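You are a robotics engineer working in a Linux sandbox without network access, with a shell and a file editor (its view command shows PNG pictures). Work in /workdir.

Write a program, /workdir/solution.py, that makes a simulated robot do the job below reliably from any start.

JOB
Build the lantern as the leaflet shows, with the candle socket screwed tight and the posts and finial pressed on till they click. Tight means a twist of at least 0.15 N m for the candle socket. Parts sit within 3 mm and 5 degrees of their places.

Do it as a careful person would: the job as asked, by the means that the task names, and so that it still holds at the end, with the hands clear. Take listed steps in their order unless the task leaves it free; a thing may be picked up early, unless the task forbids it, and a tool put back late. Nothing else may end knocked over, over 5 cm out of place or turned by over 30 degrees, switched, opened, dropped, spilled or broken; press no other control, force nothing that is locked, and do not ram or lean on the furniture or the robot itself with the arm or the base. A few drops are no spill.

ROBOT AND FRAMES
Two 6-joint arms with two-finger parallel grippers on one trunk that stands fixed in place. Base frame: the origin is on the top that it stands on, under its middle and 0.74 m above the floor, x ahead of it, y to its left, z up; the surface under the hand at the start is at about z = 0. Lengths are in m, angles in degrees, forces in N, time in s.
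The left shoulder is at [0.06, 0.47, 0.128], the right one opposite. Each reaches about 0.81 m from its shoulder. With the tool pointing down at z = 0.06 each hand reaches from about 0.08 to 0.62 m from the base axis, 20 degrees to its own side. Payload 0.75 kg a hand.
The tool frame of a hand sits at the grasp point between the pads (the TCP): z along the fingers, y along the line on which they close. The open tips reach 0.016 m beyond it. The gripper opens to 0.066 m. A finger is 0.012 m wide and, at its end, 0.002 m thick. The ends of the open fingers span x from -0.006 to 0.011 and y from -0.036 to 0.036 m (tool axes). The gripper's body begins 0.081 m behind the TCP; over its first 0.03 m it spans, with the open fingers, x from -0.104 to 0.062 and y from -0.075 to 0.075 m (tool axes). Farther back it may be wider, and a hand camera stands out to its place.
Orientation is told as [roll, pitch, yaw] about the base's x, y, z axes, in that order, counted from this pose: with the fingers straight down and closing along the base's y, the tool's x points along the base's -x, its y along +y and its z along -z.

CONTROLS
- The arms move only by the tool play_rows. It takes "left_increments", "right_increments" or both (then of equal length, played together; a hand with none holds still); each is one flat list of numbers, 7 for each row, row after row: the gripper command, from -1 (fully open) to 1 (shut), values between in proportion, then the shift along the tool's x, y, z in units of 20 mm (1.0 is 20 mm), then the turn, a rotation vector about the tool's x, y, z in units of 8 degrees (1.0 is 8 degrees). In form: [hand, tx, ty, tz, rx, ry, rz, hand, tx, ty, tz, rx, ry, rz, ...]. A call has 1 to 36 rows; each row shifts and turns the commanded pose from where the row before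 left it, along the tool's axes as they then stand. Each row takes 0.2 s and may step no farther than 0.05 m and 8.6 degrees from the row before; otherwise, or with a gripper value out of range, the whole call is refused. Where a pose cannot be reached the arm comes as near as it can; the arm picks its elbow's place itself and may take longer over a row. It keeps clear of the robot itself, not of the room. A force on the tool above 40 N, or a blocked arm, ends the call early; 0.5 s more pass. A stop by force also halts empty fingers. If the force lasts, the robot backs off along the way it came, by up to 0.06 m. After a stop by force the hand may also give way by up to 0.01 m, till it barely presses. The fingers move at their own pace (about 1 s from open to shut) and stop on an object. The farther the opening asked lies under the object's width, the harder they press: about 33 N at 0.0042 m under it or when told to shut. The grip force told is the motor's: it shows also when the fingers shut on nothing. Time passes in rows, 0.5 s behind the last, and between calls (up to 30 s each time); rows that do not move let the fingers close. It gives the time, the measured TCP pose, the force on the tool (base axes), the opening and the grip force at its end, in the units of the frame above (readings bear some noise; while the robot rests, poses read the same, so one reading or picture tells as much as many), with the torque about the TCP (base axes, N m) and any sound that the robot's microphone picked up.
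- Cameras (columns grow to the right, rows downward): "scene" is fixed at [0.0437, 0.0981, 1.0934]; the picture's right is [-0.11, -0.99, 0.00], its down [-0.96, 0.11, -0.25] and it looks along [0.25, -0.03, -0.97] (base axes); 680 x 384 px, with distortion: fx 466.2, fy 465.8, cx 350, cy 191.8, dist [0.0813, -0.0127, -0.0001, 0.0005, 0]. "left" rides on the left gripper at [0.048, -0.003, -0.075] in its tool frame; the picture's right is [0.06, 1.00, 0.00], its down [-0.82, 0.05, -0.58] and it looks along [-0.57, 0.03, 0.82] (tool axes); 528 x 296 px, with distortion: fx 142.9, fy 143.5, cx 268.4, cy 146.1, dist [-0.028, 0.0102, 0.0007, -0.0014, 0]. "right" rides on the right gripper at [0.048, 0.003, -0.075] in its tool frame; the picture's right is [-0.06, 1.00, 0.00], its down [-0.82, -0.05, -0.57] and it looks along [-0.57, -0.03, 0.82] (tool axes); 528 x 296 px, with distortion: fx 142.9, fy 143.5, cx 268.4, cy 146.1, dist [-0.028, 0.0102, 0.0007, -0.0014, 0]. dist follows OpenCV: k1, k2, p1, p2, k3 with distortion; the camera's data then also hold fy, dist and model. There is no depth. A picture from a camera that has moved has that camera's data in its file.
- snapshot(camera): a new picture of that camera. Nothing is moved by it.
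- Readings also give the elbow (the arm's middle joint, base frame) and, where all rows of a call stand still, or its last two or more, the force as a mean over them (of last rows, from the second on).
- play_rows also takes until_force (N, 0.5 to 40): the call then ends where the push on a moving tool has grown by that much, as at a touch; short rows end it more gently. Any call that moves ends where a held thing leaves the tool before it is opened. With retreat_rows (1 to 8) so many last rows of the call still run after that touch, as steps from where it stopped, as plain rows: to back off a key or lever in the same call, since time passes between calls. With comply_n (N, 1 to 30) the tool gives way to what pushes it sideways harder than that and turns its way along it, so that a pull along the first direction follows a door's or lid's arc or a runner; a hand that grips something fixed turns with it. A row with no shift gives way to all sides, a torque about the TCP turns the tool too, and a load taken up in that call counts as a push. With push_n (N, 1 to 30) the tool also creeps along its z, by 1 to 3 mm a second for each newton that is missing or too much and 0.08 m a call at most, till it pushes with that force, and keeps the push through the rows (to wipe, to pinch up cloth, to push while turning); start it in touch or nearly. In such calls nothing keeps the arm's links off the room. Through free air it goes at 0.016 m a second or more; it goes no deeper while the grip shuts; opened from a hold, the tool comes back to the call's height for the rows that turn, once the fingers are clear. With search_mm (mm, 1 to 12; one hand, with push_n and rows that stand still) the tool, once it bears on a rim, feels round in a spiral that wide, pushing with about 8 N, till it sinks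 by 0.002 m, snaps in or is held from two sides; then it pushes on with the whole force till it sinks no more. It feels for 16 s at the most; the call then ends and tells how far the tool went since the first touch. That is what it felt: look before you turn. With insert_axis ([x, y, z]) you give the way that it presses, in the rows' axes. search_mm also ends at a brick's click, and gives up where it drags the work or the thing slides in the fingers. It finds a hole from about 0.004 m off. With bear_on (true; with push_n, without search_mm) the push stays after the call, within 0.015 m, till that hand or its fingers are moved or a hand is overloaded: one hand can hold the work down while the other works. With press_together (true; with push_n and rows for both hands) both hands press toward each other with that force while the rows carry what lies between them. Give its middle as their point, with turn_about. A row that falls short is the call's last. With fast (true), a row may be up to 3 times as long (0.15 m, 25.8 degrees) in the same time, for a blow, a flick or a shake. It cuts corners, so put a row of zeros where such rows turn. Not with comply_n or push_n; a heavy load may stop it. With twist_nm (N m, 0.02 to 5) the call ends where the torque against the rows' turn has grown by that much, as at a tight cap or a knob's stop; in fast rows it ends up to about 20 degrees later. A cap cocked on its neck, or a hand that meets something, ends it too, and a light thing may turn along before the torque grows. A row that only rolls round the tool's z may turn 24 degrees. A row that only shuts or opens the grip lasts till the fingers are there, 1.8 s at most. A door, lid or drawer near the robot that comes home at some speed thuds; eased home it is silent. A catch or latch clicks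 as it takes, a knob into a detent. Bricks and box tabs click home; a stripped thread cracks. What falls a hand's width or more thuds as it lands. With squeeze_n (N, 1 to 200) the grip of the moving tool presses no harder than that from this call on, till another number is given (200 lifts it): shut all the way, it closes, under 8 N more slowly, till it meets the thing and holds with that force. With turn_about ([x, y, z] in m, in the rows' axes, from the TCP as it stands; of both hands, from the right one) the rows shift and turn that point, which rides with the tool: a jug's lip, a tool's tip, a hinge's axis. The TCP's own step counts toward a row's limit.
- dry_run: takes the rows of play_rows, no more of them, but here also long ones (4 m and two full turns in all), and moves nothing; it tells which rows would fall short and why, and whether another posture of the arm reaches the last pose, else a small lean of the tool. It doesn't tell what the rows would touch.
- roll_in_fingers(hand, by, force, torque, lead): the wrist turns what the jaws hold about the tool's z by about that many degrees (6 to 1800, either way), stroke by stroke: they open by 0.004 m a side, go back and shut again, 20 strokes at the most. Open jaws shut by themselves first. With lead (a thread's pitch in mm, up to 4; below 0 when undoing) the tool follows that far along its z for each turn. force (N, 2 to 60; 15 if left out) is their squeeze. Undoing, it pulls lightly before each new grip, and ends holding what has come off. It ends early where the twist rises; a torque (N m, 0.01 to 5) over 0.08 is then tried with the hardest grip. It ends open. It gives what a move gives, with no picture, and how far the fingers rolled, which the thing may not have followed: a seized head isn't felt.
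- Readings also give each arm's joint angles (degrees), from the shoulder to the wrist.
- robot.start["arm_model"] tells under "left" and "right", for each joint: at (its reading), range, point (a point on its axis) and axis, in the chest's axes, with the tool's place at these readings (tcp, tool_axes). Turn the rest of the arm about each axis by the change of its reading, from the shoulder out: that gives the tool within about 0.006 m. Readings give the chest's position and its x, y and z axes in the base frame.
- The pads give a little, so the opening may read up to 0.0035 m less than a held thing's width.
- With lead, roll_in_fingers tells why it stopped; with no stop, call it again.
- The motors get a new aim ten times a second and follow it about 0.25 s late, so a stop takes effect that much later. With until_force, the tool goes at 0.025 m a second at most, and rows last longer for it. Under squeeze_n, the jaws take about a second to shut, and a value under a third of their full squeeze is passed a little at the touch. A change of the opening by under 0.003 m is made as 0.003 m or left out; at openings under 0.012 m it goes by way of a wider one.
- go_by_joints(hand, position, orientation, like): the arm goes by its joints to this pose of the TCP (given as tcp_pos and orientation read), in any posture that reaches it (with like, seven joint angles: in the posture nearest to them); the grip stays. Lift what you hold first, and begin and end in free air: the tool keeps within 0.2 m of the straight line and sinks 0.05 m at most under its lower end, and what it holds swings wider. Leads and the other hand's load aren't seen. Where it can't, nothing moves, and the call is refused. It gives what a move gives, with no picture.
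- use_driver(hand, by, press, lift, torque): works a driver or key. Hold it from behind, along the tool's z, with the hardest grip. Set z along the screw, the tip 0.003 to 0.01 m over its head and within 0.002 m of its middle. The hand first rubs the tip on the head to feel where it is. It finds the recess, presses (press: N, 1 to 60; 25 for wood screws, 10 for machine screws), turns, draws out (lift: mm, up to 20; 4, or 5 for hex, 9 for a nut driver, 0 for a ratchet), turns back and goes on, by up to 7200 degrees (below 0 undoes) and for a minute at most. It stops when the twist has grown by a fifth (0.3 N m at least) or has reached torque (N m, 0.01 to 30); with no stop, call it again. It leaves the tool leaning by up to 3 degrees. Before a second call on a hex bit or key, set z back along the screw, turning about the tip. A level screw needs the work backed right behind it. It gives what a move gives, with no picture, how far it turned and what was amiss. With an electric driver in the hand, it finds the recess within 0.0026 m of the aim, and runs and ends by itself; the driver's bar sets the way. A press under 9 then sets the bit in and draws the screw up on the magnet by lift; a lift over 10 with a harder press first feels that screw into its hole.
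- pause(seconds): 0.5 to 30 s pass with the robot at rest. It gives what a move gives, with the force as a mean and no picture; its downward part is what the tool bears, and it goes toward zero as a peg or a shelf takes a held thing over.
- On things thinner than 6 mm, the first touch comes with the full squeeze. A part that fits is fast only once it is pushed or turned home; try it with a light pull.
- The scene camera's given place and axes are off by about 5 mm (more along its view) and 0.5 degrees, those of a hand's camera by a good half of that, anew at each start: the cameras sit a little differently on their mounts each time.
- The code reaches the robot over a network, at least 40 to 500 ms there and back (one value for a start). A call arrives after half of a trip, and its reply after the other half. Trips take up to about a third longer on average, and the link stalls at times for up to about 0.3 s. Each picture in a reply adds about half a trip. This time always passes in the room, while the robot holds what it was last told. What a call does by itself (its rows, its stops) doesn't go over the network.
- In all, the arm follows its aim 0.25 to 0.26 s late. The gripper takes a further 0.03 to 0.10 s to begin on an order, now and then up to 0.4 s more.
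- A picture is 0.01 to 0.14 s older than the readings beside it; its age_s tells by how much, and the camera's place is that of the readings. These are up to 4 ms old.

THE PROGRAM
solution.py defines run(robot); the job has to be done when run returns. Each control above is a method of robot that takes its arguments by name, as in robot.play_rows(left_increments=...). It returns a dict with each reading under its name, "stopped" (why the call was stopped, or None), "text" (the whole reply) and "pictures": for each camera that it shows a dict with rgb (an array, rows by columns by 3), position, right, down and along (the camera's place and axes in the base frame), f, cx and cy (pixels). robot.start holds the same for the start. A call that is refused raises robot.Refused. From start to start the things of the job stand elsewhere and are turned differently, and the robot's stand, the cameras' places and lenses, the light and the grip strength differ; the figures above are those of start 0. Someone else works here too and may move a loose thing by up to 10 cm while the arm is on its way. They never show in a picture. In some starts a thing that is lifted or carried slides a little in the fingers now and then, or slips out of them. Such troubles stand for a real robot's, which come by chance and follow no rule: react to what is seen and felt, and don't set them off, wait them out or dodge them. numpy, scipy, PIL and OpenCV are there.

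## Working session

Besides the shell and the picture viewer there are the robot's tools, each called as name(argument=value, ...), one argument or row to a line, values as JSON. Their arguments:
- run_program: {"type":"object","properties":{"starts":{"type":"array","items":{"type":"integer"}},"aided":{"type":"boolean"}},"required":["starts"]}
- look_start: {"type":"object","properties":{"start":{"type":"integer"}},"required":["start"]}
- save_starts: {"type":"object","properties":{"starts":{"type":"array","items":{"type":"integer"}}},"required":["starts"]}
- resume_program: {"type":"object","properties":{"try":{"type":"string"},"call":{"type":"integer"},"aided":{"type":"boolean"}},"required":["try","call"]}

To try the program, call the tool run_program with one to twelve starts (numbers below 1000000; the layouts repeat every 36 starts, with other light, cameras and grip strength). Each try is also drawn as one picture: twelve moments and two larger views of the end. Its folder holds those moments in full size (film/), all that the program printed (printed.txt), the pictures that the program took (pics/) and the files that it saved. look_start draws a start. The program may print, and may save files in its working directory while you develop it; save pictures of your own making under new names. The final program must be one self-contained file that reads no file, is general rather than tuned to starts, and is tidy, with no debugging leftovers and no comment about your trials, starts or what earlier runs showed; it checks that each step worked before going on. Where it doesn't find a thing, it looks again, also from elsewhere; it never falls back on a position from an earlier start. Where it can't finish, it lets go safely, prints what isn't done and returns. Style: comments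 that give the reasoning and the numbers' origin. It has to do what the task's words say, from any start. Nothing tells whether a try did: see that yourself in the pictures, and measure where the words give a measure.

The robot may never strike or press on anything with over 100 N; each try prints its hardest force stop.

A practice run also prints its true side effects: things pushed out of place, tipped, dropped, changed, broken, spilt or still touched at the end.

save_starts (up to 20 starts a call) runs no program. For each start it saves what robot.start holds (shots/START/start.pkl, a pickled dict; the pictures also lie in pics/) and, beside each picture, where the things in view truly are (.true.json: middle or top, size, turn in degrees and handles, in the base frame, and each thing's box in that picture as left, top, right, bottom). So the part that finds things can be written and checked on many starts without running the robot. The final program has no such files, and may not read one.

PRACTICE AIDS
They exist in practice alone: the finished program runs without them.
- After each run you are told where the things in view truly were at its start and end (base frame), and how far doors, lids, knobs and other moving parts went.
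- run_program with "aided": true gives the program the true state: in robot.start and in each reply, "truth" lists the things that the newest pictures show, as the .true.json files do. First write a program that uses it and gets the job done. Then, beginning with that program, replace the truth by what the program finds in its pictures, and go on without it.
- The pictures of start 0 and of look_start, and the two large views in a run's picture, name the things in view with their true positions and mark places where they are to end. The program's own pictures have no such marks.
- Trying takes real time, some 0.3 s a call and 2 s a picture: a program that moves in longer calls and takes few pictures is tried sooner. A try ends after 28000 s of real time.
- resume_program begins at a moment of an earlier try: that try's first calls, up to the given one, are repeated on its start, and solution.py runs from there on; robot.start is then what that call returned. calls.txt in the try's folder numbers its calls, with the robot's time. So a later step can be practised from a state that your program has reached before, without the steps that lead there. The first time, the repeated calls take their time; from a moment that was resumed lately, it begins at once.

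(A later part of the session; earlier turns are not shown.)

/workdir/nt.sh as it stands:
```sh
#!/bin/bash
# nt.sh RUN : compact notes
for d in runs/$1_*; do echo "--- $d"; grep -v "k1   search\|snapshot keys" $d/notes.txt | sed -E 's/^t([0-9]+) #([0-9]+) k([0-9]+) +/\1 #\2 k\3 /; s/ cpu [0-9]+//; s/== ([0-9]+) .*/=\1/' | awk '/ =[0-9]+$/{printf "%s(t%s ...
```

run_program(
  starts=[386,389,384,393,394,395,396,397,398,399,400,401],
  aided=true,
)

```text
start 386: the program ran to its end; ended at 1203 s after 507 calls; force stops 0; side effects: far knob is still touched; picture: runs/036_start386/film.png
truly, at the start (base frame, m): lantern base middle [0.312, 0.045, 0.026], turned -88.0 degrees; drip dish middle [0.261, 0.28, 0.006], turned -17.0 degrees; lantern candle middle [0.408, 0.204, 0.031], turned 93.0 degrees; blue pane middle [0.292, -0.14, 0.072], turned -92.0 degrees; yellow pane middle [0.382, -0.144, 0.072], turned -92.0 degrees; red pane middle [0.337, -0.142, 0.072], turned -92.0 degrees; green pane middle [0.244, -0.138, 0.072], turned -92.0 degrees; top frame middle [0.412, -0.333, 0.007], turned -158.0 degrees; tin roof middle [0.112, -0.259, 0.04], turned -99.0 degrees; candle socket middle [0.131, 0.049, 0.015], turned -27.0 degrees; grooved post middle [0.493, 0.312, 0.088], turned -97.0 degrees; grooved post middle [0.486, 0.257, 0.088], turned -97.0 degrees; grooved post middle [0.478, 0.201, 0.088], turned -97.0 degrees; grooved post middle [0.471, 0.146, 0.088], turned -97.0 degrees; roof finial middle [0.478, 0.448, 0.013], turned -116.0 degrees; pane holder middle [0.313, -0.141, 0.017], turned -92.0 degrees
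truly, at the end (base frame, m): lantern base middle [0.311, 0.047, 0.026], turned -92.0 degrees; yellow pane middle [0.311, -0.007, 0.1], turned 178.0 degrees; red pane middle [0.257, 0.049, 0.1], turned -92.0 degrees; top frame middle [0.312, 0.047, 0.173], turned -2.0 degrees; tin roof middle [0.313, 0.046, 0.209], turned 178.0 degrees; grooved post middle [0.365, -0.01, 0.1], turned 179.0 degrees; grooved post middle [0.255, -0.006, 0.1], turned 179.0 degrees; grooved post middle [0.258, 0.104, 0.1], turned 179.0 degrees; roof finial middle [0.314, 0.046, 0.257], turned 137.0 degrees; pane holder middle [0.313, -0.141, 0.017], turned -93.0 degrees; post holder middle [0.481, 0.229, 0.012], turned -97.0 degrees; lantern leaflet middle [0.639, 0.07, 0.133], turned -90.0 degrees

start 389: the program ran to its end; ended at 1206 s after 561 calls; force stops 0; side effects: far collar is still touched; picture: runs/036_start389/film.png
truly, at the start (base frame, m): lantern base middle [0.343, 0.08, 0.026], turned 9.0 degrees; drip dish middle [0.214, 0.23, 0.006], turned 66.0 degrees; lantern candle middle [0.173, 0.084, 0.031], turned 159.0 degrees; blue pane middle [0.175, -0.116, 0.072], turned -98.0 degrees; yellow pane middle [0.264, -0.128, 0.072], turned -98.0 degrees; red pane middle [0.22, -0.122, 0.072], turned -98.0 degrees; green pane middle [0.128, -0.109, 0.072], turned -98.0 degrees; top frame middle [0.46, -0.337, 0.007], turned -9.0 degrees; tin roof middle [0.202, -0.289, 0.04], turned -153.0 degrees; candle socket middle [0.07, 0.171, 0.015], turned 8.0 degrees; grooved post middle [0.349, 0.394, 0.088], turned -82.0 degrees; grooved post middle [0.357, 0.338, 0.088], turned -82.0 degrees; grooved post middle [0.365, 0.283, 0.088], turned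 -82.0 degrees; grooved post middle [0.373, 0.227, 0.088], turned -82.0 degrees; roof finial middle [0.091, 0.304, 0.013], turned 107.0 degrees; pane holder middle [0.196, -0.119, 0.017], turned -98.0 degrees
truly, at the end (base frame, m): lantern base middle [0.345, 0.077, 0.026], turned 7.0 degrees; lantern candle middle [0.345, 0.077, 0.087], turned 173.0 degrees; blue pane middle [0.399, 0.084, 0.1], turned -83.0 degrees; yellow pane middle [0.351, 0.023, 0.1], turned -173.0 degrees; red pane middle [0.291, 0.071, 0.1], turned -83.0 degrees; green pane middle [0.339, 0.131, 0.1], turned 7.0 degrees; top frame middle [0.338, 0.075, 0.218], turned 97.0 degrees; tin roof middle [0.202, -0.289, 0.04], turned -153.0 degrees; grooved post middle [0.406, 0.029, 0.1], turned -172.0 degrees; grooved post middle [0.296, 0.016, 0.1], turned -173.0 degrees; grooved post middle [0.393, 0.138, 0.1], turned -173.0 degrees; grooved post middle [0.284, 0.125, 0.1], turned -83.0 degrees; roof finial middle [0.091, 0.304, 0.013], turned 107.0 degrees; pane holder middle [0.195, -0.118, 0.017], turned -97.0 degrees; post holder middle [0.358, 0.312, 0.012], turned -81.0 degrees; lantern leaflet middle [0.622, 0.061, 0.133], turned -92.0 degrees

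start 384: the program ran to its end; ended at 1116 s after 520 calls; force stops 0; side effects: none; picture: runs/036_start384/film.png
truly, at the start (base frame, m): lantern base middle [0.093, 0.163, 0.026], turned 96.0 degrees; drip dish middle [0.369, -0.004, 0.006], turned 78.0 degrees; lantern candle middle [0.252, 0.473, 0.031], turned 138.0 degrees; blue pane middle [0.182, -0.003, 0.072], turned -81.0 degrees; yellow pane middle [0.271, 0.011, 0.072], turned -81.0 degrees; red pane middle [0.226, 0.004, 0.072], turned -81.0 degrees; green pane middle [0.134, -0.011, 0.072], turned -81.0 degrees; top frame middle [0.377, -0.227, 0.007], turned -162.0 degrees; tin roof middle [0.13, -0.208, 0.04], turned -131.0 degrees; candle socket middle [0.144, 0.325, 0.015], turned -43.0 degrees; grooved post middle [0.276, 0.374, 0.088], turned -84.0 degrees; grooved post middle [0.282, 0.318, 0.088], turned -84.0 degrees; grooved post middle [0.287, 0.262, 0.088], turned -84.0 degrees; grooved post middle [0.293, 0.207, 0.088], turned -84.0 degrees; roof finial middle [0.471, 0.181, 0.013], turned -57.0 degrees; tack tin middle [0.64, -0.35, 0.146], turned -90.0 degrees
truly, at the end (base frame, m): lantern base middle [0.093, 0.163, 0.026], turned 96.0 degrees; top frame middle [0.092, 0.162, 0.173], turned 6.0 degrees; tin roof middle [0.091, 0.161, 0.209], turned -174.0 degrees; grooved post middle [0.153, 0.114, 0.1], turned -84.0 degrees; grooved post middle [0.044, 0.103, 0.1], turned -84.0 degrees; roof finial middle [0.091, 0.161, 0.254], turned 91.0 degrees; glue tin middle [0.64, 0.63, 0.159], turned -90.0 degrees; tack tin middle [0.64, -0.35, 0.146], turned -90.0 degrees; post holder middle [0.283, 0.292, 0.012], turned -84.0 degrees

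start 393: the program ran to its end; ended at 1167 s after 529 calls; force stops 0; side effects: none; picture: runs/036_start393/film.png
truly, at the start (base frame, m): lantern base middle [0.177, 0.065, 0.026], turned 88.0 degrees; drip dish middle [0.125, 0.266, 0.006], turned -95.0 degrees; lantern candle middle [0.388, 0.253, 0.031], turned 175.0 degrees; blue pane middle [0.187, -0.111, 0.072], turned -102.0 degrees; yellow pane middle [0.275, -0.131, 0.072], turned -102.0 degrees; red pane middle [0.231, -0.121, 0.072], turned -102.0 degrees; green pane middle [0.14, -0.101, 0.072], turned -102.0 degrees; top frame middle [0.381, -0.299, 0.007], turned -160.0 degrees; tin roof middle [0.131, -0.284, 0.04], turned 100.0 degrees; candle socket middle [0.381, 0.169, 0.015], turned -17.0 degrees; grooved post middle [0.282, 0.392, 0.088], turned -89.0 degrees; grooved post middle [0.283, 0.336, 0.088], turned -89.0 degrees; grooved post middle [0.284, 0.28, 0.088], turned -89.0 degrees; grooved post middle [0.285, 0.224, 0.088], turned -89.0 degrees; roof finial middle [0.194, 0.241, 0.013], turned 102.0 degrees; pane holder middle [0.208, -0.116, 0.017], turned -102.0 degrees
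truly, at the end (base frame, m): lantern base middle [0.175, 0.067, 0.026], turned 87.0 degrees; yellow pane middle [0.173, 0.012, 0.1], turned -3.0 degrees; red pane middle [0.121, 0.071, 0.1], turned -93.0 degrees; top frame middle [0.176, 0.067, 0.173], turned 177.0 degrees; tin roof middle [0.177, 0.066, 0.209], turned -3.0 degrees; grooved post middle [0.227, 0.009, 0.1], turned 177.0 degrees; grooved post middle [0.117, 0.015, 0.1], turned 177.0 degrees; grooved post middle [0.123, 0.125, 0.1], turned -93.0 degrees; roof finial middle [0.177, 0.066, 0.254], turned -180.0 degrees; tack tin middle [0.59, -0.45, 0.146], turned -90.0 degrees; post holder middle [0.282, 0.309, 0.012], turned -89.0 degrees; glue tin middle [0.59, 0.53, 0.159], turned -90.0 degrees

start 394: the program ran to its end; ended at 964 s after 469 calls; force stops 0; side effects: none; picture: runs/036_start394/film.png
truly, at the start (base frame, m): lantern base middle [0.234, 0.182, 0.026], turned -89.0 degrees; drip dish middle [0.416, 0.185, 0.006], turned -51.0 degrees; lantern candle middle [0.092, 0.117, 0.031], turned -113.0 degrees; blue pane middle [0.215, -0.025, 0.072], turned -125.0 degrees; yellow pane middle [0.289, -0.077, 0.072], turned -125.0 degrees; red pane middle [0.252, -0.051, 0.072], turned -125.0 degrees; green pane middle [0.176, 0.003, 0.072], turned -125.0 degrees; top frame middle [0.407, -0.297, 0.007], turned -5.0 degrees; tin roof middle [0.21, -0.275, 0.04], turned -76.0 degrees; candle socket middle [0.392, 0.266, 0.015], turned -71.0 degrees; grooved post middle [0.271, 0.551, 0.088], turned -70.0 degrees; grooved post middle [0.291, 0.498, 0.088], turned -70.0 degrees; grooved post middle [0.31, 0.446, 0.088], turned -70.0 degrees; grooved post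 middle [0.33, 0.393, 0.088], turned -70.0 degrees; roof finial middle [0.417, 0.369, 0.013], turned 109.0 degrees; post holder middle [0.3, 0.472, 0.012], turned -70.0 degrees
truly, at the end (base frame, m): lantern base middle [0.232, 0.185, 0.026], turned -89.0 degrees; yellow pane middle [0.233, 0.129, 0.1], turned 1.0 degrees; red pane middle [0.177, 0.184, 0.1], turned -89.0 degrees; top frame middle [0.232, 0.185, 0.173], turned 1.0 degrees; tin roof middle [0.233, 0.186, 0.209], turned -179.0 degrees; grooved post middle [0.287, 0.131, 0.1], turned -179.0 degrees; grooved post middle [0.176, 0.239, 0.1], turned -179.0 degrees; grooved post middle [0.177, 0.129, 0.1], turned -179.0 degrees; roof finial middle [0.233, 0.186, 0.254], turned 142.0 degrees; post holder middle [0.299, 0.472, 0.012], turned -70.0 degrees; glue tin middle [0.64, 0.63, 0.159], turned -90.0 degrees; tack tin middle [0.64, -0.35, 0.146], turned -90.0 degrees

start 395: the program ran to its end; ended at 1201 s after 520 calls; force stops 0; side effects: none; picture: runs/036_start395/film.png
truly, at the start (base frame, m): lantern base middle [0.345, 0.065, 0.026], turned 8.0 degrees; drip dish middle [0.177, 0.2, 0.006], turned 0.0 degrees; lantern candle middle [0.073, 0.211, 0.031], turned 102.0 degrees; blue pane middle [0.283, -0.11, 0.072], turned -88.0 degrees; yellow pane middle [0.373, -0.107, 0.072], turned -88.0 degrees; red pane middle [0.328, -0.109, 0.072], turned -88.0 degrees; green pane middle [0.235, -0.112, 0.072], turned -88.0 degrees; top frame middle [0.43, -0.351, 0.007], turned -31.0 degrees; tin roof middle [0.133, -0.298, 0.04], turned -103.0 degrees; candle socket middle [0.146, 0.118, 0.015], turned -133.0 degrees; grooved post middle [0.416, 0.376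, 0.088], turned -112.0 degrees; grooved post middle [0.395, 0.325, 0.088], turned -112.0 degrees; grooved post middle [0.374, 0.273, 0.088], turned -112.0 degrees; grooved post middle [0.353, 0.221, 0.088], turned -112.0 degrees; pane holder middle [0.304, -0.11, 0.017], turned -88.0 degrees; post holder middle [0.385, 0.299, 0.012], turned -112.0 degrees
truly, at the end (base frame, m): lantern base middle [0.344, 0.065, 0.026], turned 7.0 degrees; blue pane middle [0.399, 0.071, 0.1], turned -83.0 degrees; yellow pane middle [0.351, 0.011, 0.1], turned -173.0 degrees; red pane middle [0.29, 0.06, 0.1], turned -83.0 degrees; green pane middle [0.339, 0.12, 0.1], turned 7.0 degrees; top frame middle [0.344, 0.066, 0.173], turned 97.0 degrees; tin roof middle [0.133, -0.298, 0.04], turned -103.0 degrees; grooved post middle [0.296, 0.004, 0.1], turned -172.0 degrees; grooved post middle [0.406, 0.018, 0.1], turned -173.0 degrees; grooved post middle [0.283, 0.113, 0.1], turned -83.0 degrees; grooved post middle [0.392, 0.127, 0.1], turned -83.0 degrees; roof finial middle [0.154, 0.319, 0.013], turned -42.0 degrees; pane holder middle [0.303, -0.11, 0.017], turned -88.0 degrees; post holder middle [0.382, 0.3, 0.012], turned -113.0 degrees

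start 396: the program ran to its end; ended at 1041 s after 517 calls; force stops 0; side effects: none; picture: runs/036_start396/film.png
truly, at the start (base frame, m): lantern base middle [0.365, 0.074, 0.026], turned 174.0 degrees; drip dish middle [0.166, 0.119, 0.006], turned -153.0 degrees; lantern candle middle [0.475, 0.24, 0.031], turned 107.0 degrees; blue pane middle [0.268, -0.143, 0.072], turned -72.0 degrees; yellow pane middle [0.354, -0.115, 0.072], turned -72.0 degrees; red pane middle [0.311, -0.129, 0.072], turned -72.0 degrees; green pane middle [0.222, -0.157, 0.072], turned -72.0 degrees; top frame middle [0.434, -0.31, 0.007], turned 18.0 degrees; tin roof middle [0.237, -0.328, 0.04], turned -23.0 degrees; candle socket middle [0.505, 0.381, 0.015], turned 117.0 degrees; grooved post middle [0.292, 0.379, 0.088], turned -75.0 degrees; grooved post middle [0.306, 0.325, 0.088], turned -75.0 degrees; grooved post middle [0.32, 0.271, 0.088], turned -75.0 degrees; grooved post middle [0.335, 0.217, 0.088], turned -75.0 degrees; roof finial middle [0.285, 0.453, 0.013], turned -59.0 degrees; post holder middle [0.313, 0.298, 0.012], turned -75.0 degrees
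truly, at the end (base frame, m): lantern base middle [0.365, 0.072, 0.026], turned 175.0 degrees; yellow pane middle [0.361, 0.017, 0.1], turned -5.0 degrees; red pane middle [0.31, 0.076, 0.1], turned -95.0 degrees; top frame middle [0.366, 0.071, 0.173], turned -5.0 degrees; tin roof middle [0.365, 0.07, 0.209], turned -95.0 degrees; grooved post middle [0.415, 0.012, 0.1], turned 176.0 degrees; grooved post middle [0.315, 0.131, 0.1], turned 175.0 degrees; grooved post middle [0.305, 0.022, 0.1], turned -95.0 degrees; roof finial middle [0.365, 0.07, 0.254], turned 120.0 degrees; glue tin middle [0.64, 0.53, 0.159], turned -90.0 degrees; tack tin middle [0.64, -0.45, 0.146], turned -90.0 degrees; beeswax tin middle [0.64, 0.66, 0.139], turned -90.0 degrees; pane holder middle [0.289, -0.136, 0.017], turned -72.0 degrees

start 397: the program ran to its end; ended at 1132 s after 536 calls; force stops 0; side effects: none; picture: runs/036_start397/film.png
truly, at the start (base frame, m): lantern base middle [0.276, 0.1, 0.026], turned -87.0 degrees; drip dish middle [0.425, 0.052, 0.006], turned -20.0 degrees; lantern candle middle [0.115, 0.146, 0.031], turned -39.0 degrees; blue pane middle [0.329, -0.084, 0.072], turned -72.0 degrees; yellow pane middle [0.415, -0.056, 0.072], turned -72.0 degrees; red pane middle [0.372, -0.07, 0.072], turned -72.0 degrees; green pane middle [0.283, -0.099, 0.072], turned -72.0 degrees; top frame middle [0.394, -0.311, 0.007], turned 130.0 degrees; tin roof middle [0.196, -0.309, 0.04], turned 84.0 degrees; candle socket middle [0.134, 0.332, 0.015], turned 112.0 degrees; grooved post middle [0.346, 0.398, 0.088], turned -86.0 degrees; grooved post middle [0.35, 0.342, 0.088], turned -86.0 degrees; grooved post middle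 [0.354, 0.286, 0.088], turned -86.0 degrees; grooved post middle [0.357, 0.23, 0.088], turned -86.0 degrees; roof finial middle [0.492, 0.352, 0.013], turned 133.0 degrees; pane holder middle [0.349, -0.077, 0.017], turned -72.0 degrees
truly, at the end (base frame, m): lantern base middle [0.275, 0.102, 0.026], turned -88.0 degrees; yellow pane middle [0.278, 0.047, 0.1], turned 3.0 degrees; red pane middle [0.22, 0.099, 0.1], turned -88.0 degrees; top frame middle [0.276, 0.103, 0.173], turned -88.0 degrees; tin roof middle [0.276, 0.102, 0.209], turned 2.0 degrees; grooved post middle [0.332, 0.049, 0.1], turned -177.0 degrees; grooved post middle [0.222, 0.045, 0.1], turned -178.0 degrees; grooved post middle [0.218, 0.155, 0.1], turned -178.0 degrees; roof finial middle [0.276, 0.102, 0.254], turned 104.0 degrees; glue tin middle [0.64, 0.53, 0.159], turned -90.0 degrees; tack tin middle [0.64, -0.45, 0.146], turned -90.0 degrees; post holder middle [0.351, 0.315, 0.012], turned -86.0 degrees; beeswax tin middle [0.64, 0.66, 0.139], turned -90.0 degrees

start 398: the program ran to its end; ended at 1024 s after 497 calls; force stops 0; side effects: none; picture: runs/036_start398/film.png
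truly, at the start (base frame, m): lantern base middle [0.183, 0.166, 0.026], turned 35.0 degrees; drip dish middle [0.213, 0.371, 0.006], turned -79.0 degrees; lantern candle middle [0.451, 0.087, 0.031], turned -13.0 degrees; blue pane middle [0.177, -0.124, 0.072], turned -70.0 degrees; yellow pane middle [0.261, -0.093, 0.072], turned -70.0 degrees; red pane middle [0.219, -0.109, 0.072], turned -70.0 degrees; green pane middle [0.132, -0.141, 0.072], turned -70.0 degrees; top frame middle [0.45, -0.3, 0.007], turned -111.0 degrees; tin roof middle [0.195, -0.322, 0.04], turned 138.0 degrees; candle socket middle [0.378, -0.003, 0.015], turned -16.0 degrees; grooved post middle [0.364, 0.352, 0.088], turned -95.0 degrees; grooved post middle [0.359, 0.296, 0.088], turned -95.0 degrees; grooved post middle [0.354, 0.24, 0.088], turned -95.0 degrees; grooved post middle [0.35, 0.184, 0.088], turned -95.0 degrees; roof finial middle [0.454, 0.336, 0.013], turned 156.0 degrees; pane holder middle [0.197, -0.117, 0.017], turned -70.0 degrees
truly, at the end (base frame, m): lantern base middle [0.183, 0.168, 0.026], turned 34.0 degrees; yellow pane middle [0.213, 0.123, 0.1], turned -146.0 degrees; red pane middle [0.136, 0.138, 0.1], turned -56.0 degrees; top frame middle [0.184, 0.168, 0.173], turned 33.0 degrees; tin roof middle [0.184, 0.167, 0.209], turned -57.0 degrees; grooved post middle [0.106, 0.184, 0.1], turned -147.0 degrees; grooved post middle [0.167, 0.092, 0.1], turned -147.0 degrees; grooved post middle [0.259, 0.153, 0.1], turned -146.0 degrees; roof finial middle [0.184, 0.167, 0.254], turned 33.0 degrees; post holder middle [0.356, 0.268, 0.012], turned -95.0 degrees; tack tin middle [0.64, -0.45, 0.146], turned -90.0 degrees; glue tin middle [0.64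, 0.53, 0.159], turned -90.0 degrees

start 399: the program ran to its end; ended at 1040 s after 473 calls; force stops 0; side effects: none; picture: runs/036_start399/film.png
truly, at the start (base frame, m): lantern base middle [0.236, 0.179, 0.026], turned -143.0 degrees; drip dish middle [0.458, 0.213, 0.006], turned 100.0 degrees; lantern candle middle [0.169, 0.612, 0.031], turned -101.0 degrees; blue pane middle [0.272, -0.033, 0.072], turned -76.0 degrees; yellow pane middle [0.359, -0.012, 0.072], turned -76.0 degrees; red pane middle [0.315, -0.022, 0.072], turned -76.0 degrees; green pane middle [0.225, -0.044, 0.072], turned -76.0 degrees; top frame middle [0.417, -0.224, 0.007], turned -28.0 degrees; tin roof middle [0.095, -0.216, 0.04], turned 97.0 degrees; candle socket middle [0.275, 0.489, 0.015], turned -158.0 degrees; grooved post middle [0.444, 0.469, 0.088], turned -101.0 degrees; grooved post middle [0.433, 0.414, 0.088], turned -101.0 degrees; grooved post middle [0.423, 0.359, 0.088], turned -101.0 degrees; grooved post middle [0.412, 0.304, 0.088], turned -101.0 degrees; roof finial middle [0.176, 0.335, 0.013], turned 92.0 degrees; post holder middle [0.428, 0.387, 0.012], turned -101.0 degrees
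truly, at the end (base frame, m): lantern base middle [0.235, 0.181, 0.026], turned -143.0 degrees; red pane middle [0.192, 0.147, 0.1], turned -53.0 degrees; top frame middle [0.235, 0.18, 0.173], turned 37.0 degrees; tin roof middle [0.235, 0.179, 0.209], turned 127.0 degrees; grooved post middle [0.158, 0.191, 0.1], turned -143.0 degrees; grooved post middle [0.225, 0.104, 0.1], turned -142.0 degrees; grooved post middle [0.312, 0.171, 0.1], turned -143.0 degrees; roof finial middle [0.235, 0.179, 0.254], turned -146.0 degrees; glue tin middle [0.64, 0.63, 0.159], turned -90.0 degrees; post holder middle [0.428, 0.387, 0.012], turned -101.0 degrees; tack tin middle [0.64, -0.35, 0.146], turned -90.0 degrees

start 400: the program ran to its end; ended at 967 s after 480 calls; force stops 0; side effects: none; picture: runs/036_start400/film.png
truly, at the start (base frame, m): lantern base middle [0.224, 0.013, 0.026], turned -88.0 degrees; drip dish middle [0.417, 0.097, 0.006], turned 156.0 degrees; lantern candle middle [0.086, 0.266, 0.031], turned 78.0 degrees; blue pane middle [0.29, -0.164, 0.072], turned -123.0 degrees; yellow pane middle [0.365, -0.213, 0.072], turned -123.0 degrees; red pane middle [0.327, -0.188, 0.072], turned -123.0 degrees; green pane middle [0.249, -0.138, 0.072], turned -123.0 degrees; top frame middle [0.416, -0.372, 0.007], turned -18.0 degrees; tin roof middle [0.018, -0.258, 0.04], turned -155.0 degrees; candle socket middle [0.359, 0.345, 0.015], turned 45.0 degrees; grooved post middle [0.214, 0.321, 0.088], turned -67.0 degrees; grooved post middle [0.235, 0.269, 0.088], turned -67.0 degrees; grooved post middle [0.257, 0.217, 0.088], turned -67.0 degrees; grooved post middle [0.279, 0.166, 0.088], turned -67.0 degrees;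 roof finial middle [0.068, 0.103, 0.013], turned -143.0 degrees; pane holder middle [0.307, -0.175, 0.017], turned -123.0 degrees
truly, at the end (base frame, m): lantern base middle [0.223, 0.013, 0.026], turned -88.0 degrees; yellow pane middle [0.224, -0.042, 0.1], turned -178.0 degrees; top frame middle [0.222, 0.013, 0.173], turned 2.0 degrees; tin roof middle [0.223, 0.012, 0.209], turned -88.0 degrees; grooved post middle [0.166, 0.066, 0.1], turned -88.0 degrees; grooved post middle [0.17, -0.044, 0.1], turned -88.0 degrees; grooved post middle [0.28, -0.04, 0.1], turned -87.0 degrees; roof finial middle [0.223, 0.012, 0.254], turned 34.0 degrees; glue tin middle [0.59, 0.48, 0.159], turned -90.0 degrees; tack tin middle [0.59, -0.5, 0.146], turned -90.0 degrees; pane holder middle [0.306, -0.175, 0.017], turned -123.0 degrees

start 401: the program ran to its end; ended at 1203 s after 489 calls; force stops 0; side effects: far roof is still touched; far knob is still touched; picture: runs/036_start401/film.png
truly, at the start (base frame, m): lantern base middle [0.346, 0.062, 0.026], turned -100.0 degrees; drip dish middle [0.09, 0.207, 0.006], turned 69.0 degrees; lantern candle middle [0.487, 0.268, 0.031], turned 64.0 degrees; blue pane middle [0.288, -0.112, 0.072], turned -92.0 degrees; yellow pane middle [0.378, -0.116, 0.072], turned -92.0 degrees; red pane middle [0.333, -0.114, 0.072], turned -92.0 degrees; green pane middle [0.24, -0.11, 0.072], turned -92.0 degrees; top frame middle [0.446, -0.398, 0.007], turned 147.0 degrees; tin roof middle [0.141, -0.274, 0.04], turned 77.0 degrees; candle socket middle [0.451, 0.21, 0.015], turned 71.0 degrees; grooved post middle [0.38, 0.418, 0.088], turned -105.0 degrees; grooved post middle [0.365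, 0.364, 0.088], turned -105.0 degrees; grooved post middle [0.351, 0.31, 0.088], turned -105.0 degrees; grooved post middle [0.336, 0.256, 0.088], turned -105.0 degrees; roof finial middle [0.183, 0.394, 0.013], turned 2.0 degrees; pane holder middle [0.309, -0.113, 0.017], turned -92.0 degrees
truly, at the end (base frame, m): lantern base middle [0.345, 0.064, 0.026], turned -100.0 degrees; red pane middle [0.336, 0.009, 0.1], turned -10.0 degrees; green pane middle [0.29, 0.073, 0.1], turned -100.0 degrees; top frame middle [0.345, 0.063, 0.173], turned -100.0 degrees; tin roof middle [0.346, 0.062, 0.209], turned -10.0 degrees; grooved post middle [0.389, 0.0, 0.1], turned -100.0 degrees; grooved post middle [0.281, 0.019, 0.1], turned 170.0 degrees; grooved post middle [0.3, 0.128, 0.1], turned -101.0 degrees; roof finial middle [0.346, 0.062, 0.254], turned 152.0 degrees; pane holder middle [0.31, -0.113, 0.017], turned -92.0 degrees; lantern leaflet middle [0.635, 0.053, 0.133], turned -90.0 degrees; post holder middle [0.356, 0.337, 0.012], turned -105.0 degrees
```

```bash
cd /workdir; ls runs | tail -20; ./nt.sh 036 2>&1 | cut -c1-220 | head -150
```

```text
035_start385
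035_start386
035_start387
035_start388
035_start389
035_start390
035_start391
035_start392
036_start384
036_start386
036_start389
036_start393
036_start394
036_start395
036_start396
036_start397
036_start398
036_start399
036_start400
036_start401
--- runs/036_start384
=0(t120) 
120 #30 k12 SURVEY
138 #39 k15 TROUBLE the dish is not between the fingers, which shut to 56 mm 
178 #64 k24 NOT IN dish
180 #66 k25 TROUBLE the dish has slid in the fingers regrip
180 #67 k26 SET dish on None lean 22
197 #74 k27 short 7.2
216 #86 k30 TROUBLE the dish is not between the fingers, which shut to 56 mm 
=1(t261) 
282 #120 k43 SET socket on None lean -18
296 #127 k45 TROUBLE the socket is not where it was 
334 #144 k53 SLID socket [5.3 0.1 1.6]mm [-0.3 18.5 0.5]d
=2(t447) =3(t497) =4(t547) =5(t601) =6(t645) =7(t690) =8(t799) =9(t906) =10(t977) =11(t1040) 
1100 #515 k189 CENTRE [-1.   1.6] E[0.9 3.7 0.2] moved [ 0.4 -2.8  0.5] 1
=12(t1103) 
--- runs/036_start386
=0(t115) 
115 #28 k12 SURVEY holder:9mm 0d m0.00 frame:9mm 0d m0.00 finial:10mm 1d m0.49 candle:8mm 0d m0.32
=1(t155) 
181 #61 k23 SET socket on None lean 0
=2(t368) 
368 #126 k38 TRUE MOVE base [-3.  3.  0.] -3.0
=3(t421) =4(t484) =5(t561) =6(t630) =7(t699) =8(t822) 
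833 #341 k106 TROUBLE the rack is not where it was 
=9(t974) =10(t1053) =11(t1108) 
1132 #475 k158 SET finial on None lean 21
1202 #507 k167 CAP

--- runs/036_start389
=0(t96) 
96 #24 k10 SURVEY socket:1mm 18d m0.50
=1(t130) =2(t275) =3(t318) =4(t367) 
427 #192 k60 NOT IN post 3
436 #196 k62 SLID post 3 [-0.2 1.4 -0.8]mm [-9.5 -1.4 -0.2]d
=5(t462) =6(t509) =7(t558) =8(t666) 
776 #394 k127 TROUBLE the yellow pane is not where it was 
=9(t786) 
827 #418 k136 SLID frame [3.8 -5.6 3.6]mm [-1.1 13.3 10.8]d
845 #423 k138 SLID frame [2.0 -4.4 -1.7]mm [0.4 -12.9 -5.1]d
858 #426 k140 SLID frame [0.2 -3.0 0.2]mm [0.9 -1.4 -10.9]d
881 #433 k142 short 11.6
883 #434 k142 NOT IN frame
897 #440 k146 SLID frame [2.6 0.4 -6.6]mm [6.7 -2.3 16.9]d
909 #443 k148 SLID frame [-0.9 5.9 -11.3]mm [-22.2 -1.9 -2.8]d
922 #446 k150 TROUBLE the base is not where it was 
939 #450 k152 TRUE MOVE base [ 3. -2.  0.] -2.0
988 #472 k161 SLID frame [-3.7 11.7 3.0]mm [0.8 -0.5 -7.6]d
1002 #477 k161 short 14.5
1005 #478 k161 NOT IN frame
1017 #483 k163 SLID frame [1.7 3.3 2.4]mm [-0.1 8.9 -6.7]d
1026 #486 k165 SLID frame [-2.4 -1.9 -0.9]mm [-0.4 -8.7 8.4]d
1045 #493 k169 SLID frame [2.3 -6.2 2.2]mm [0.1 13.3 -1.8]d
1062 #498 k169 short 5.6
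1070 #501 k171 NOT IN frame
1072 #504 k173 SLID frame [1.3 -6.4 -1.1]mm [2.6 -6.8 8.2]d
1079 #507 k175 SLID frame [0.2 1.2 0.3]mm [-0.0 -5.4 -3.7]d
1086 #510 k177 SLID frame [-0.4 0.5 -0.6]mm [0.6 5.9 -2.7]d
1094 #513 k179 SLID frame [0.1 2.0 0.4]mm [0.6 -5.4 -3.3]d
1108 #517 k179 short 9.3
1110 #518 k179 NOT IN frame
1111 #521 k181 SLID frame [-0.6 -3.1 -1.0]mm [-2.4 8.8 -0.6]d
1120 #524 k183 SLID frame [-2.6 4.1 -0.9]mm [0.0 -9.5 0.5]d
1137 #531 k187 SLID frame [2.9 -1.1 3.8]mm [0.4 14.3 3.2]d
1152 #535 k187 short 7.6
1159 #538 k189 NOT IN frame
1161 #541 k191 SLID frame [1.3 3.4 4.2]mm [-8.0 -13.6 3.0]d
1195 #555 k195 short 8.4
1197 #556 k195 NOT IN frame
1198 #559 k197 SLID frame [0.0 -0.1 -0.3]mm [0.0 -0.0 -5.1]d
1206 #561 k197 CAP

--- runs/036_start393
=0(t105) 
105 #26 k11 SURVEY candle:7mm 0d m0.97
=1(t141) 
164 #56 k22 SET socket on None lean 0
=2(t333) =3(t383) =4(t452) =5(t518) =6(t582) 
635 #263 k83 NOT IN post 1
637 #266 k85 SLID post 1 [-1.5 -0.1 -1.4]mm [-0.3 6.3 -0.0]d
=7(t662) =8(t798) 
834 #366 k115 short 7.6
911 #405 k130 SLID yellow pane [2.2 0.1 -2.8]mm [-0.1 4.0 -0.4]d
=9(t937) =10(t1004) =11(t1067) 
1114 #499 k170 SLID finial [0.9 0.3 -1.0]mm [-0.1 3.4 -2.4]d
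1148 #523 k178 CENTRE [-2.2 -0.4] E[-5.1 0.4 -0.7] moved [ 1.3 -0.1  1.4] 4
=12(t1151) 
--- runs/036_start394
=0(t91) 
91 #24 k10 SURVEY frame:8mm 0d m0.00 roof:8mm 0d m0.00
=1(t125) =2(t256) 
256 #101 k32 TRUE MOVE base [-2.  3.  0.] 0.0
=3(t296) =4(t348) =5(t403) =6(t454) =7(t512) =8(t619) =9(t735) 
768 #368 k125 TROUBLE the base is not where it was 
=10(t835) =11(t888) 
952 #464 k159 CENTRE [-0.5 -2.5] E[-1.5 -2.9 0.1] moved [-0.1  0.5  0.3] 4
=12(t956) 
--- runs/036_start395
238 #62 k28 search dish scene k28 0.2312765801574732 m0.34 err 441 0s
297 #82 k38 search candle scene k38 0.19426111830075424 m0.30 err 397 0s
308 #87 k41 search candle scene k41 0.18004631255989828 m0.25 err 798 0s
=0(t357) 
357 #108 k54 SURVEY
=1(t392) =2(t546) =3(t593) =4(t646) =5(t709) 
734 #284 k104 short 55.6
734 #284 k104 TROUBLE the post 2 does not let the fingers down round it 
=6(t800) =7(t859) =8(t978) 
1048 #439 k159 TROUBLE the rack is not where it was 
1091 #458 k165 short 7.4
=9(t1115) 
1135 #482 k175 #482 t1135 r r13  F[-2 -1 -1] w0.0 row 8 (right hand): held thing left tool 
1135 #482 k175 TROUBLE a move was cut short: stopped in row 8 (right hand): the held thing left the tool; the commanded pose is now the measured one 
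1143 #488 k178 RETAKE frame on None tilt 0 z 7 E[0.2 -1.6 -0.2]
=10(t1190) 
1200 #520 k191 CAP

--- runs/036_start396
=0(t98) 
98 #24 k10 SURVEY
=1(t127) 
158 #55 k21 SET socket on None lean -30
179 #65 k24 TROUBLE the socket is not where it was 
=2(t326) =3(t370) 
417 #177 k60 NOT IN post 4
419 #180 k62 SLID post 4 [-0.1 -0.6 -0.5]mm [-8.4 -0.6 0.1]d
435 #190 k66 short 14.2
436 #191 k66 NOT IN post 4
438 #194 k68 SLID post 4 [0.1 0.6 -2.0]mm [-5.3 -0.1 -0.3]d
457 #205 k72 short 14.8
458 #206 k72 NOT IN post 4
460 #209 k74 SLID post 4 [0.1 0.4 -0.7]mm [-4.2 0.2 -0.1]d
=4(t487) =5(t545) =6(t594) =7(t640) =8(t746) 
784 #382 k132 SLID red pane [6.3 0.0 -2.7]mm [0.0 1.5 0.0]d
=9(t862) =10(t924) =11(t967) 
1029 #512 k186 CENTRE [ 2.1 -0.9] E[1.9 1.0 -0.4] moved [-1.9 -0.8  0.1] 1
=12(t1033) 
--- runs/036_start397
=0(t123) 
123 #30 k12 SURVEY
146 #43 k17 SLID dish [1.5 -1.7 -5.6]mm [-0.8 2.1 -1.5]d
=1(t166) =2(t314) =3(t368) =4(t421) =5(t484) =6(t541) 
576 #251 k77 SLID post 1 [0.1 1.1 13.5]mm [-0.2 0.8 -0.4]d
=7(t599) =8(t729) =9(t872) =10(t927) 
984 #462 k146 short 10.2
986 #463 k146 NOT IN roof
=11(t1009) 
1038 #490 k156 SET finial on None lean -13
1119 #530 k169 CENTRE [2.6 0.9] E[1.6 1.0 -0.2] moved [-1.4 -0.9  0.5] 1
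=12(t1123) 
--- runs/036_start398
```

```bash
cd /workdir; ./nt.sh 036 2>&1 | cut -c1-220 | sed -n '150,220p'; cat runs/036_start389/printed.txt | cut -c1-200 | tail -30; ls runs/036_start389; wc -l src/*.py
```

```text
--- runs/036_start398
=0(t126) 
126 #32 k12 SURVEY
132 #36 k14 TROUBLE the dish is not where it was 
154 #44 k18 search dish scene k18 0.783636665976342 m0.88 err 3 0s
=1(t189) =2(t334) =3(t380) =4(t428) =5(t485) =6(t533) =7(t578) 
636 #304 k98 TROUBLE the green pane is not where it was 
=8(t695) =9(t796) =10(t881) =11(t950) 
1008 #492 k169 CENTRE [ 1.8 -0.1] E[0.9 0.8 -1.1] moved [-1.1  0.1  1.2] 1
=12(t1011) 
--- runs/036_start399
=0(t118) 
118 #30 k13 SURVEY base:11mm 0d m0.00 rack:12mm 1d m0.00 holder:11mm 0d m0.00 frame:12mm 0d m0.00 roof:11mm 0d m0.00 finial:10mm 0d m0.49 socket:11mm 1d m0.54 dish:12mm 0
142 #42 k17 #42 t142 l r12  F[-2  1  0] w33.6 row 6 (left hand): held thing left tool 
142 #42 k17 TROUBLE a move was cut short: stopped in row 6 (left hand): the held thing left the tool; the commanded pose is now the measured one 
158 #50 k21 search dish scene k21 0.694807316948496 m0.79 err 11 0s
163 #53 k23 RETAKE dish on None tilt 0 z 6 E[0.7 -1.0 0.0]
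=1(t193) =2(t342) =3(t393) =4(t442) =5(t497) =6(t541) =7(t582) =8(t687) =9(t803) =10(t870) =11(t923) 
975 #438 k162 SLID finial [1.8 -0.0 -0.9]mm [-4.7 1.3 -2.2]d
1005 #457 k170 CENTRE [-0.3 -0.5] E[-0.3 1.3 -0.5] moved [ 0.5  0.8 -0.1] 0
1031 #470 k173 ABOVE finial True 10
=12(t1031) 
--- runs/036_start400
=0(t119) 
119 #30 k13 SURVEY socket:3mm 17d m0.37
=1(t158) =2(t300) =3(t343) 
375 #159 k53 short 15.8
377 #160 k53 NOT IN post 1
=4(t397) =5(t463) =6(t518) =7(t564) =8(t685) =9(t787) =10(t840) =11(t884) 
951 #475 k162 CENTRE [-0.6 -0.1] E[-0.5 0.6 0.3] moved [-0.8 -0.5  1.1] 0
=12(t954) 
--- runs/036_start401
=0(t142) 
142 #30 k12 SURVEY candle:7mm 0d m0.28
=1(t180) =2(t334) =3(t390) =4(t455) =5(t521) =6(t581) =7(t636) 
749 #290 k93 SLID blue pane [-7.0 -0.0 1.9]mm [0.1 -2.6 0.1]d
=8(t779) 
861 #343 k113 TROUBLE the rack is not where it was 
=9(t943) 
954 #383 k128 TROUBLE the frame is not where it was 
954 #384 k129 search frame scene k129 0.20490708178437592 m0.20 err 5 1s
=10(t1025) =11(t1090) 
1116 #452 k157 SET finial on None lean -18
1202 #489 k168 CAP

calls.txt
cp_0.pkl
cp_1.pkl
cp_2.pkl
cp_3.pkl
cp_4.pkl
cp_5.pkl
cp_6.pkl
cp_7.pkl
cp_8.pkl
cp_9.pkl
film
film.png
log.txt
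looks
notes.txt
pics
printed.txt
solution.py
start.pkl
texts.txt
   201 src/10_kin.py
   311 src/20_shapes.py
   526 src/30_vision.py
   340 src/40_motion.py
   229 src/50_plan.py
   389 src/60_find.py
   545 src/70_job.py
   222 src/dev.py
   109 src/exp.py
    19 src/hyst.py
    26 src/probe.py
    18 src/wide.py
  2935 total
```

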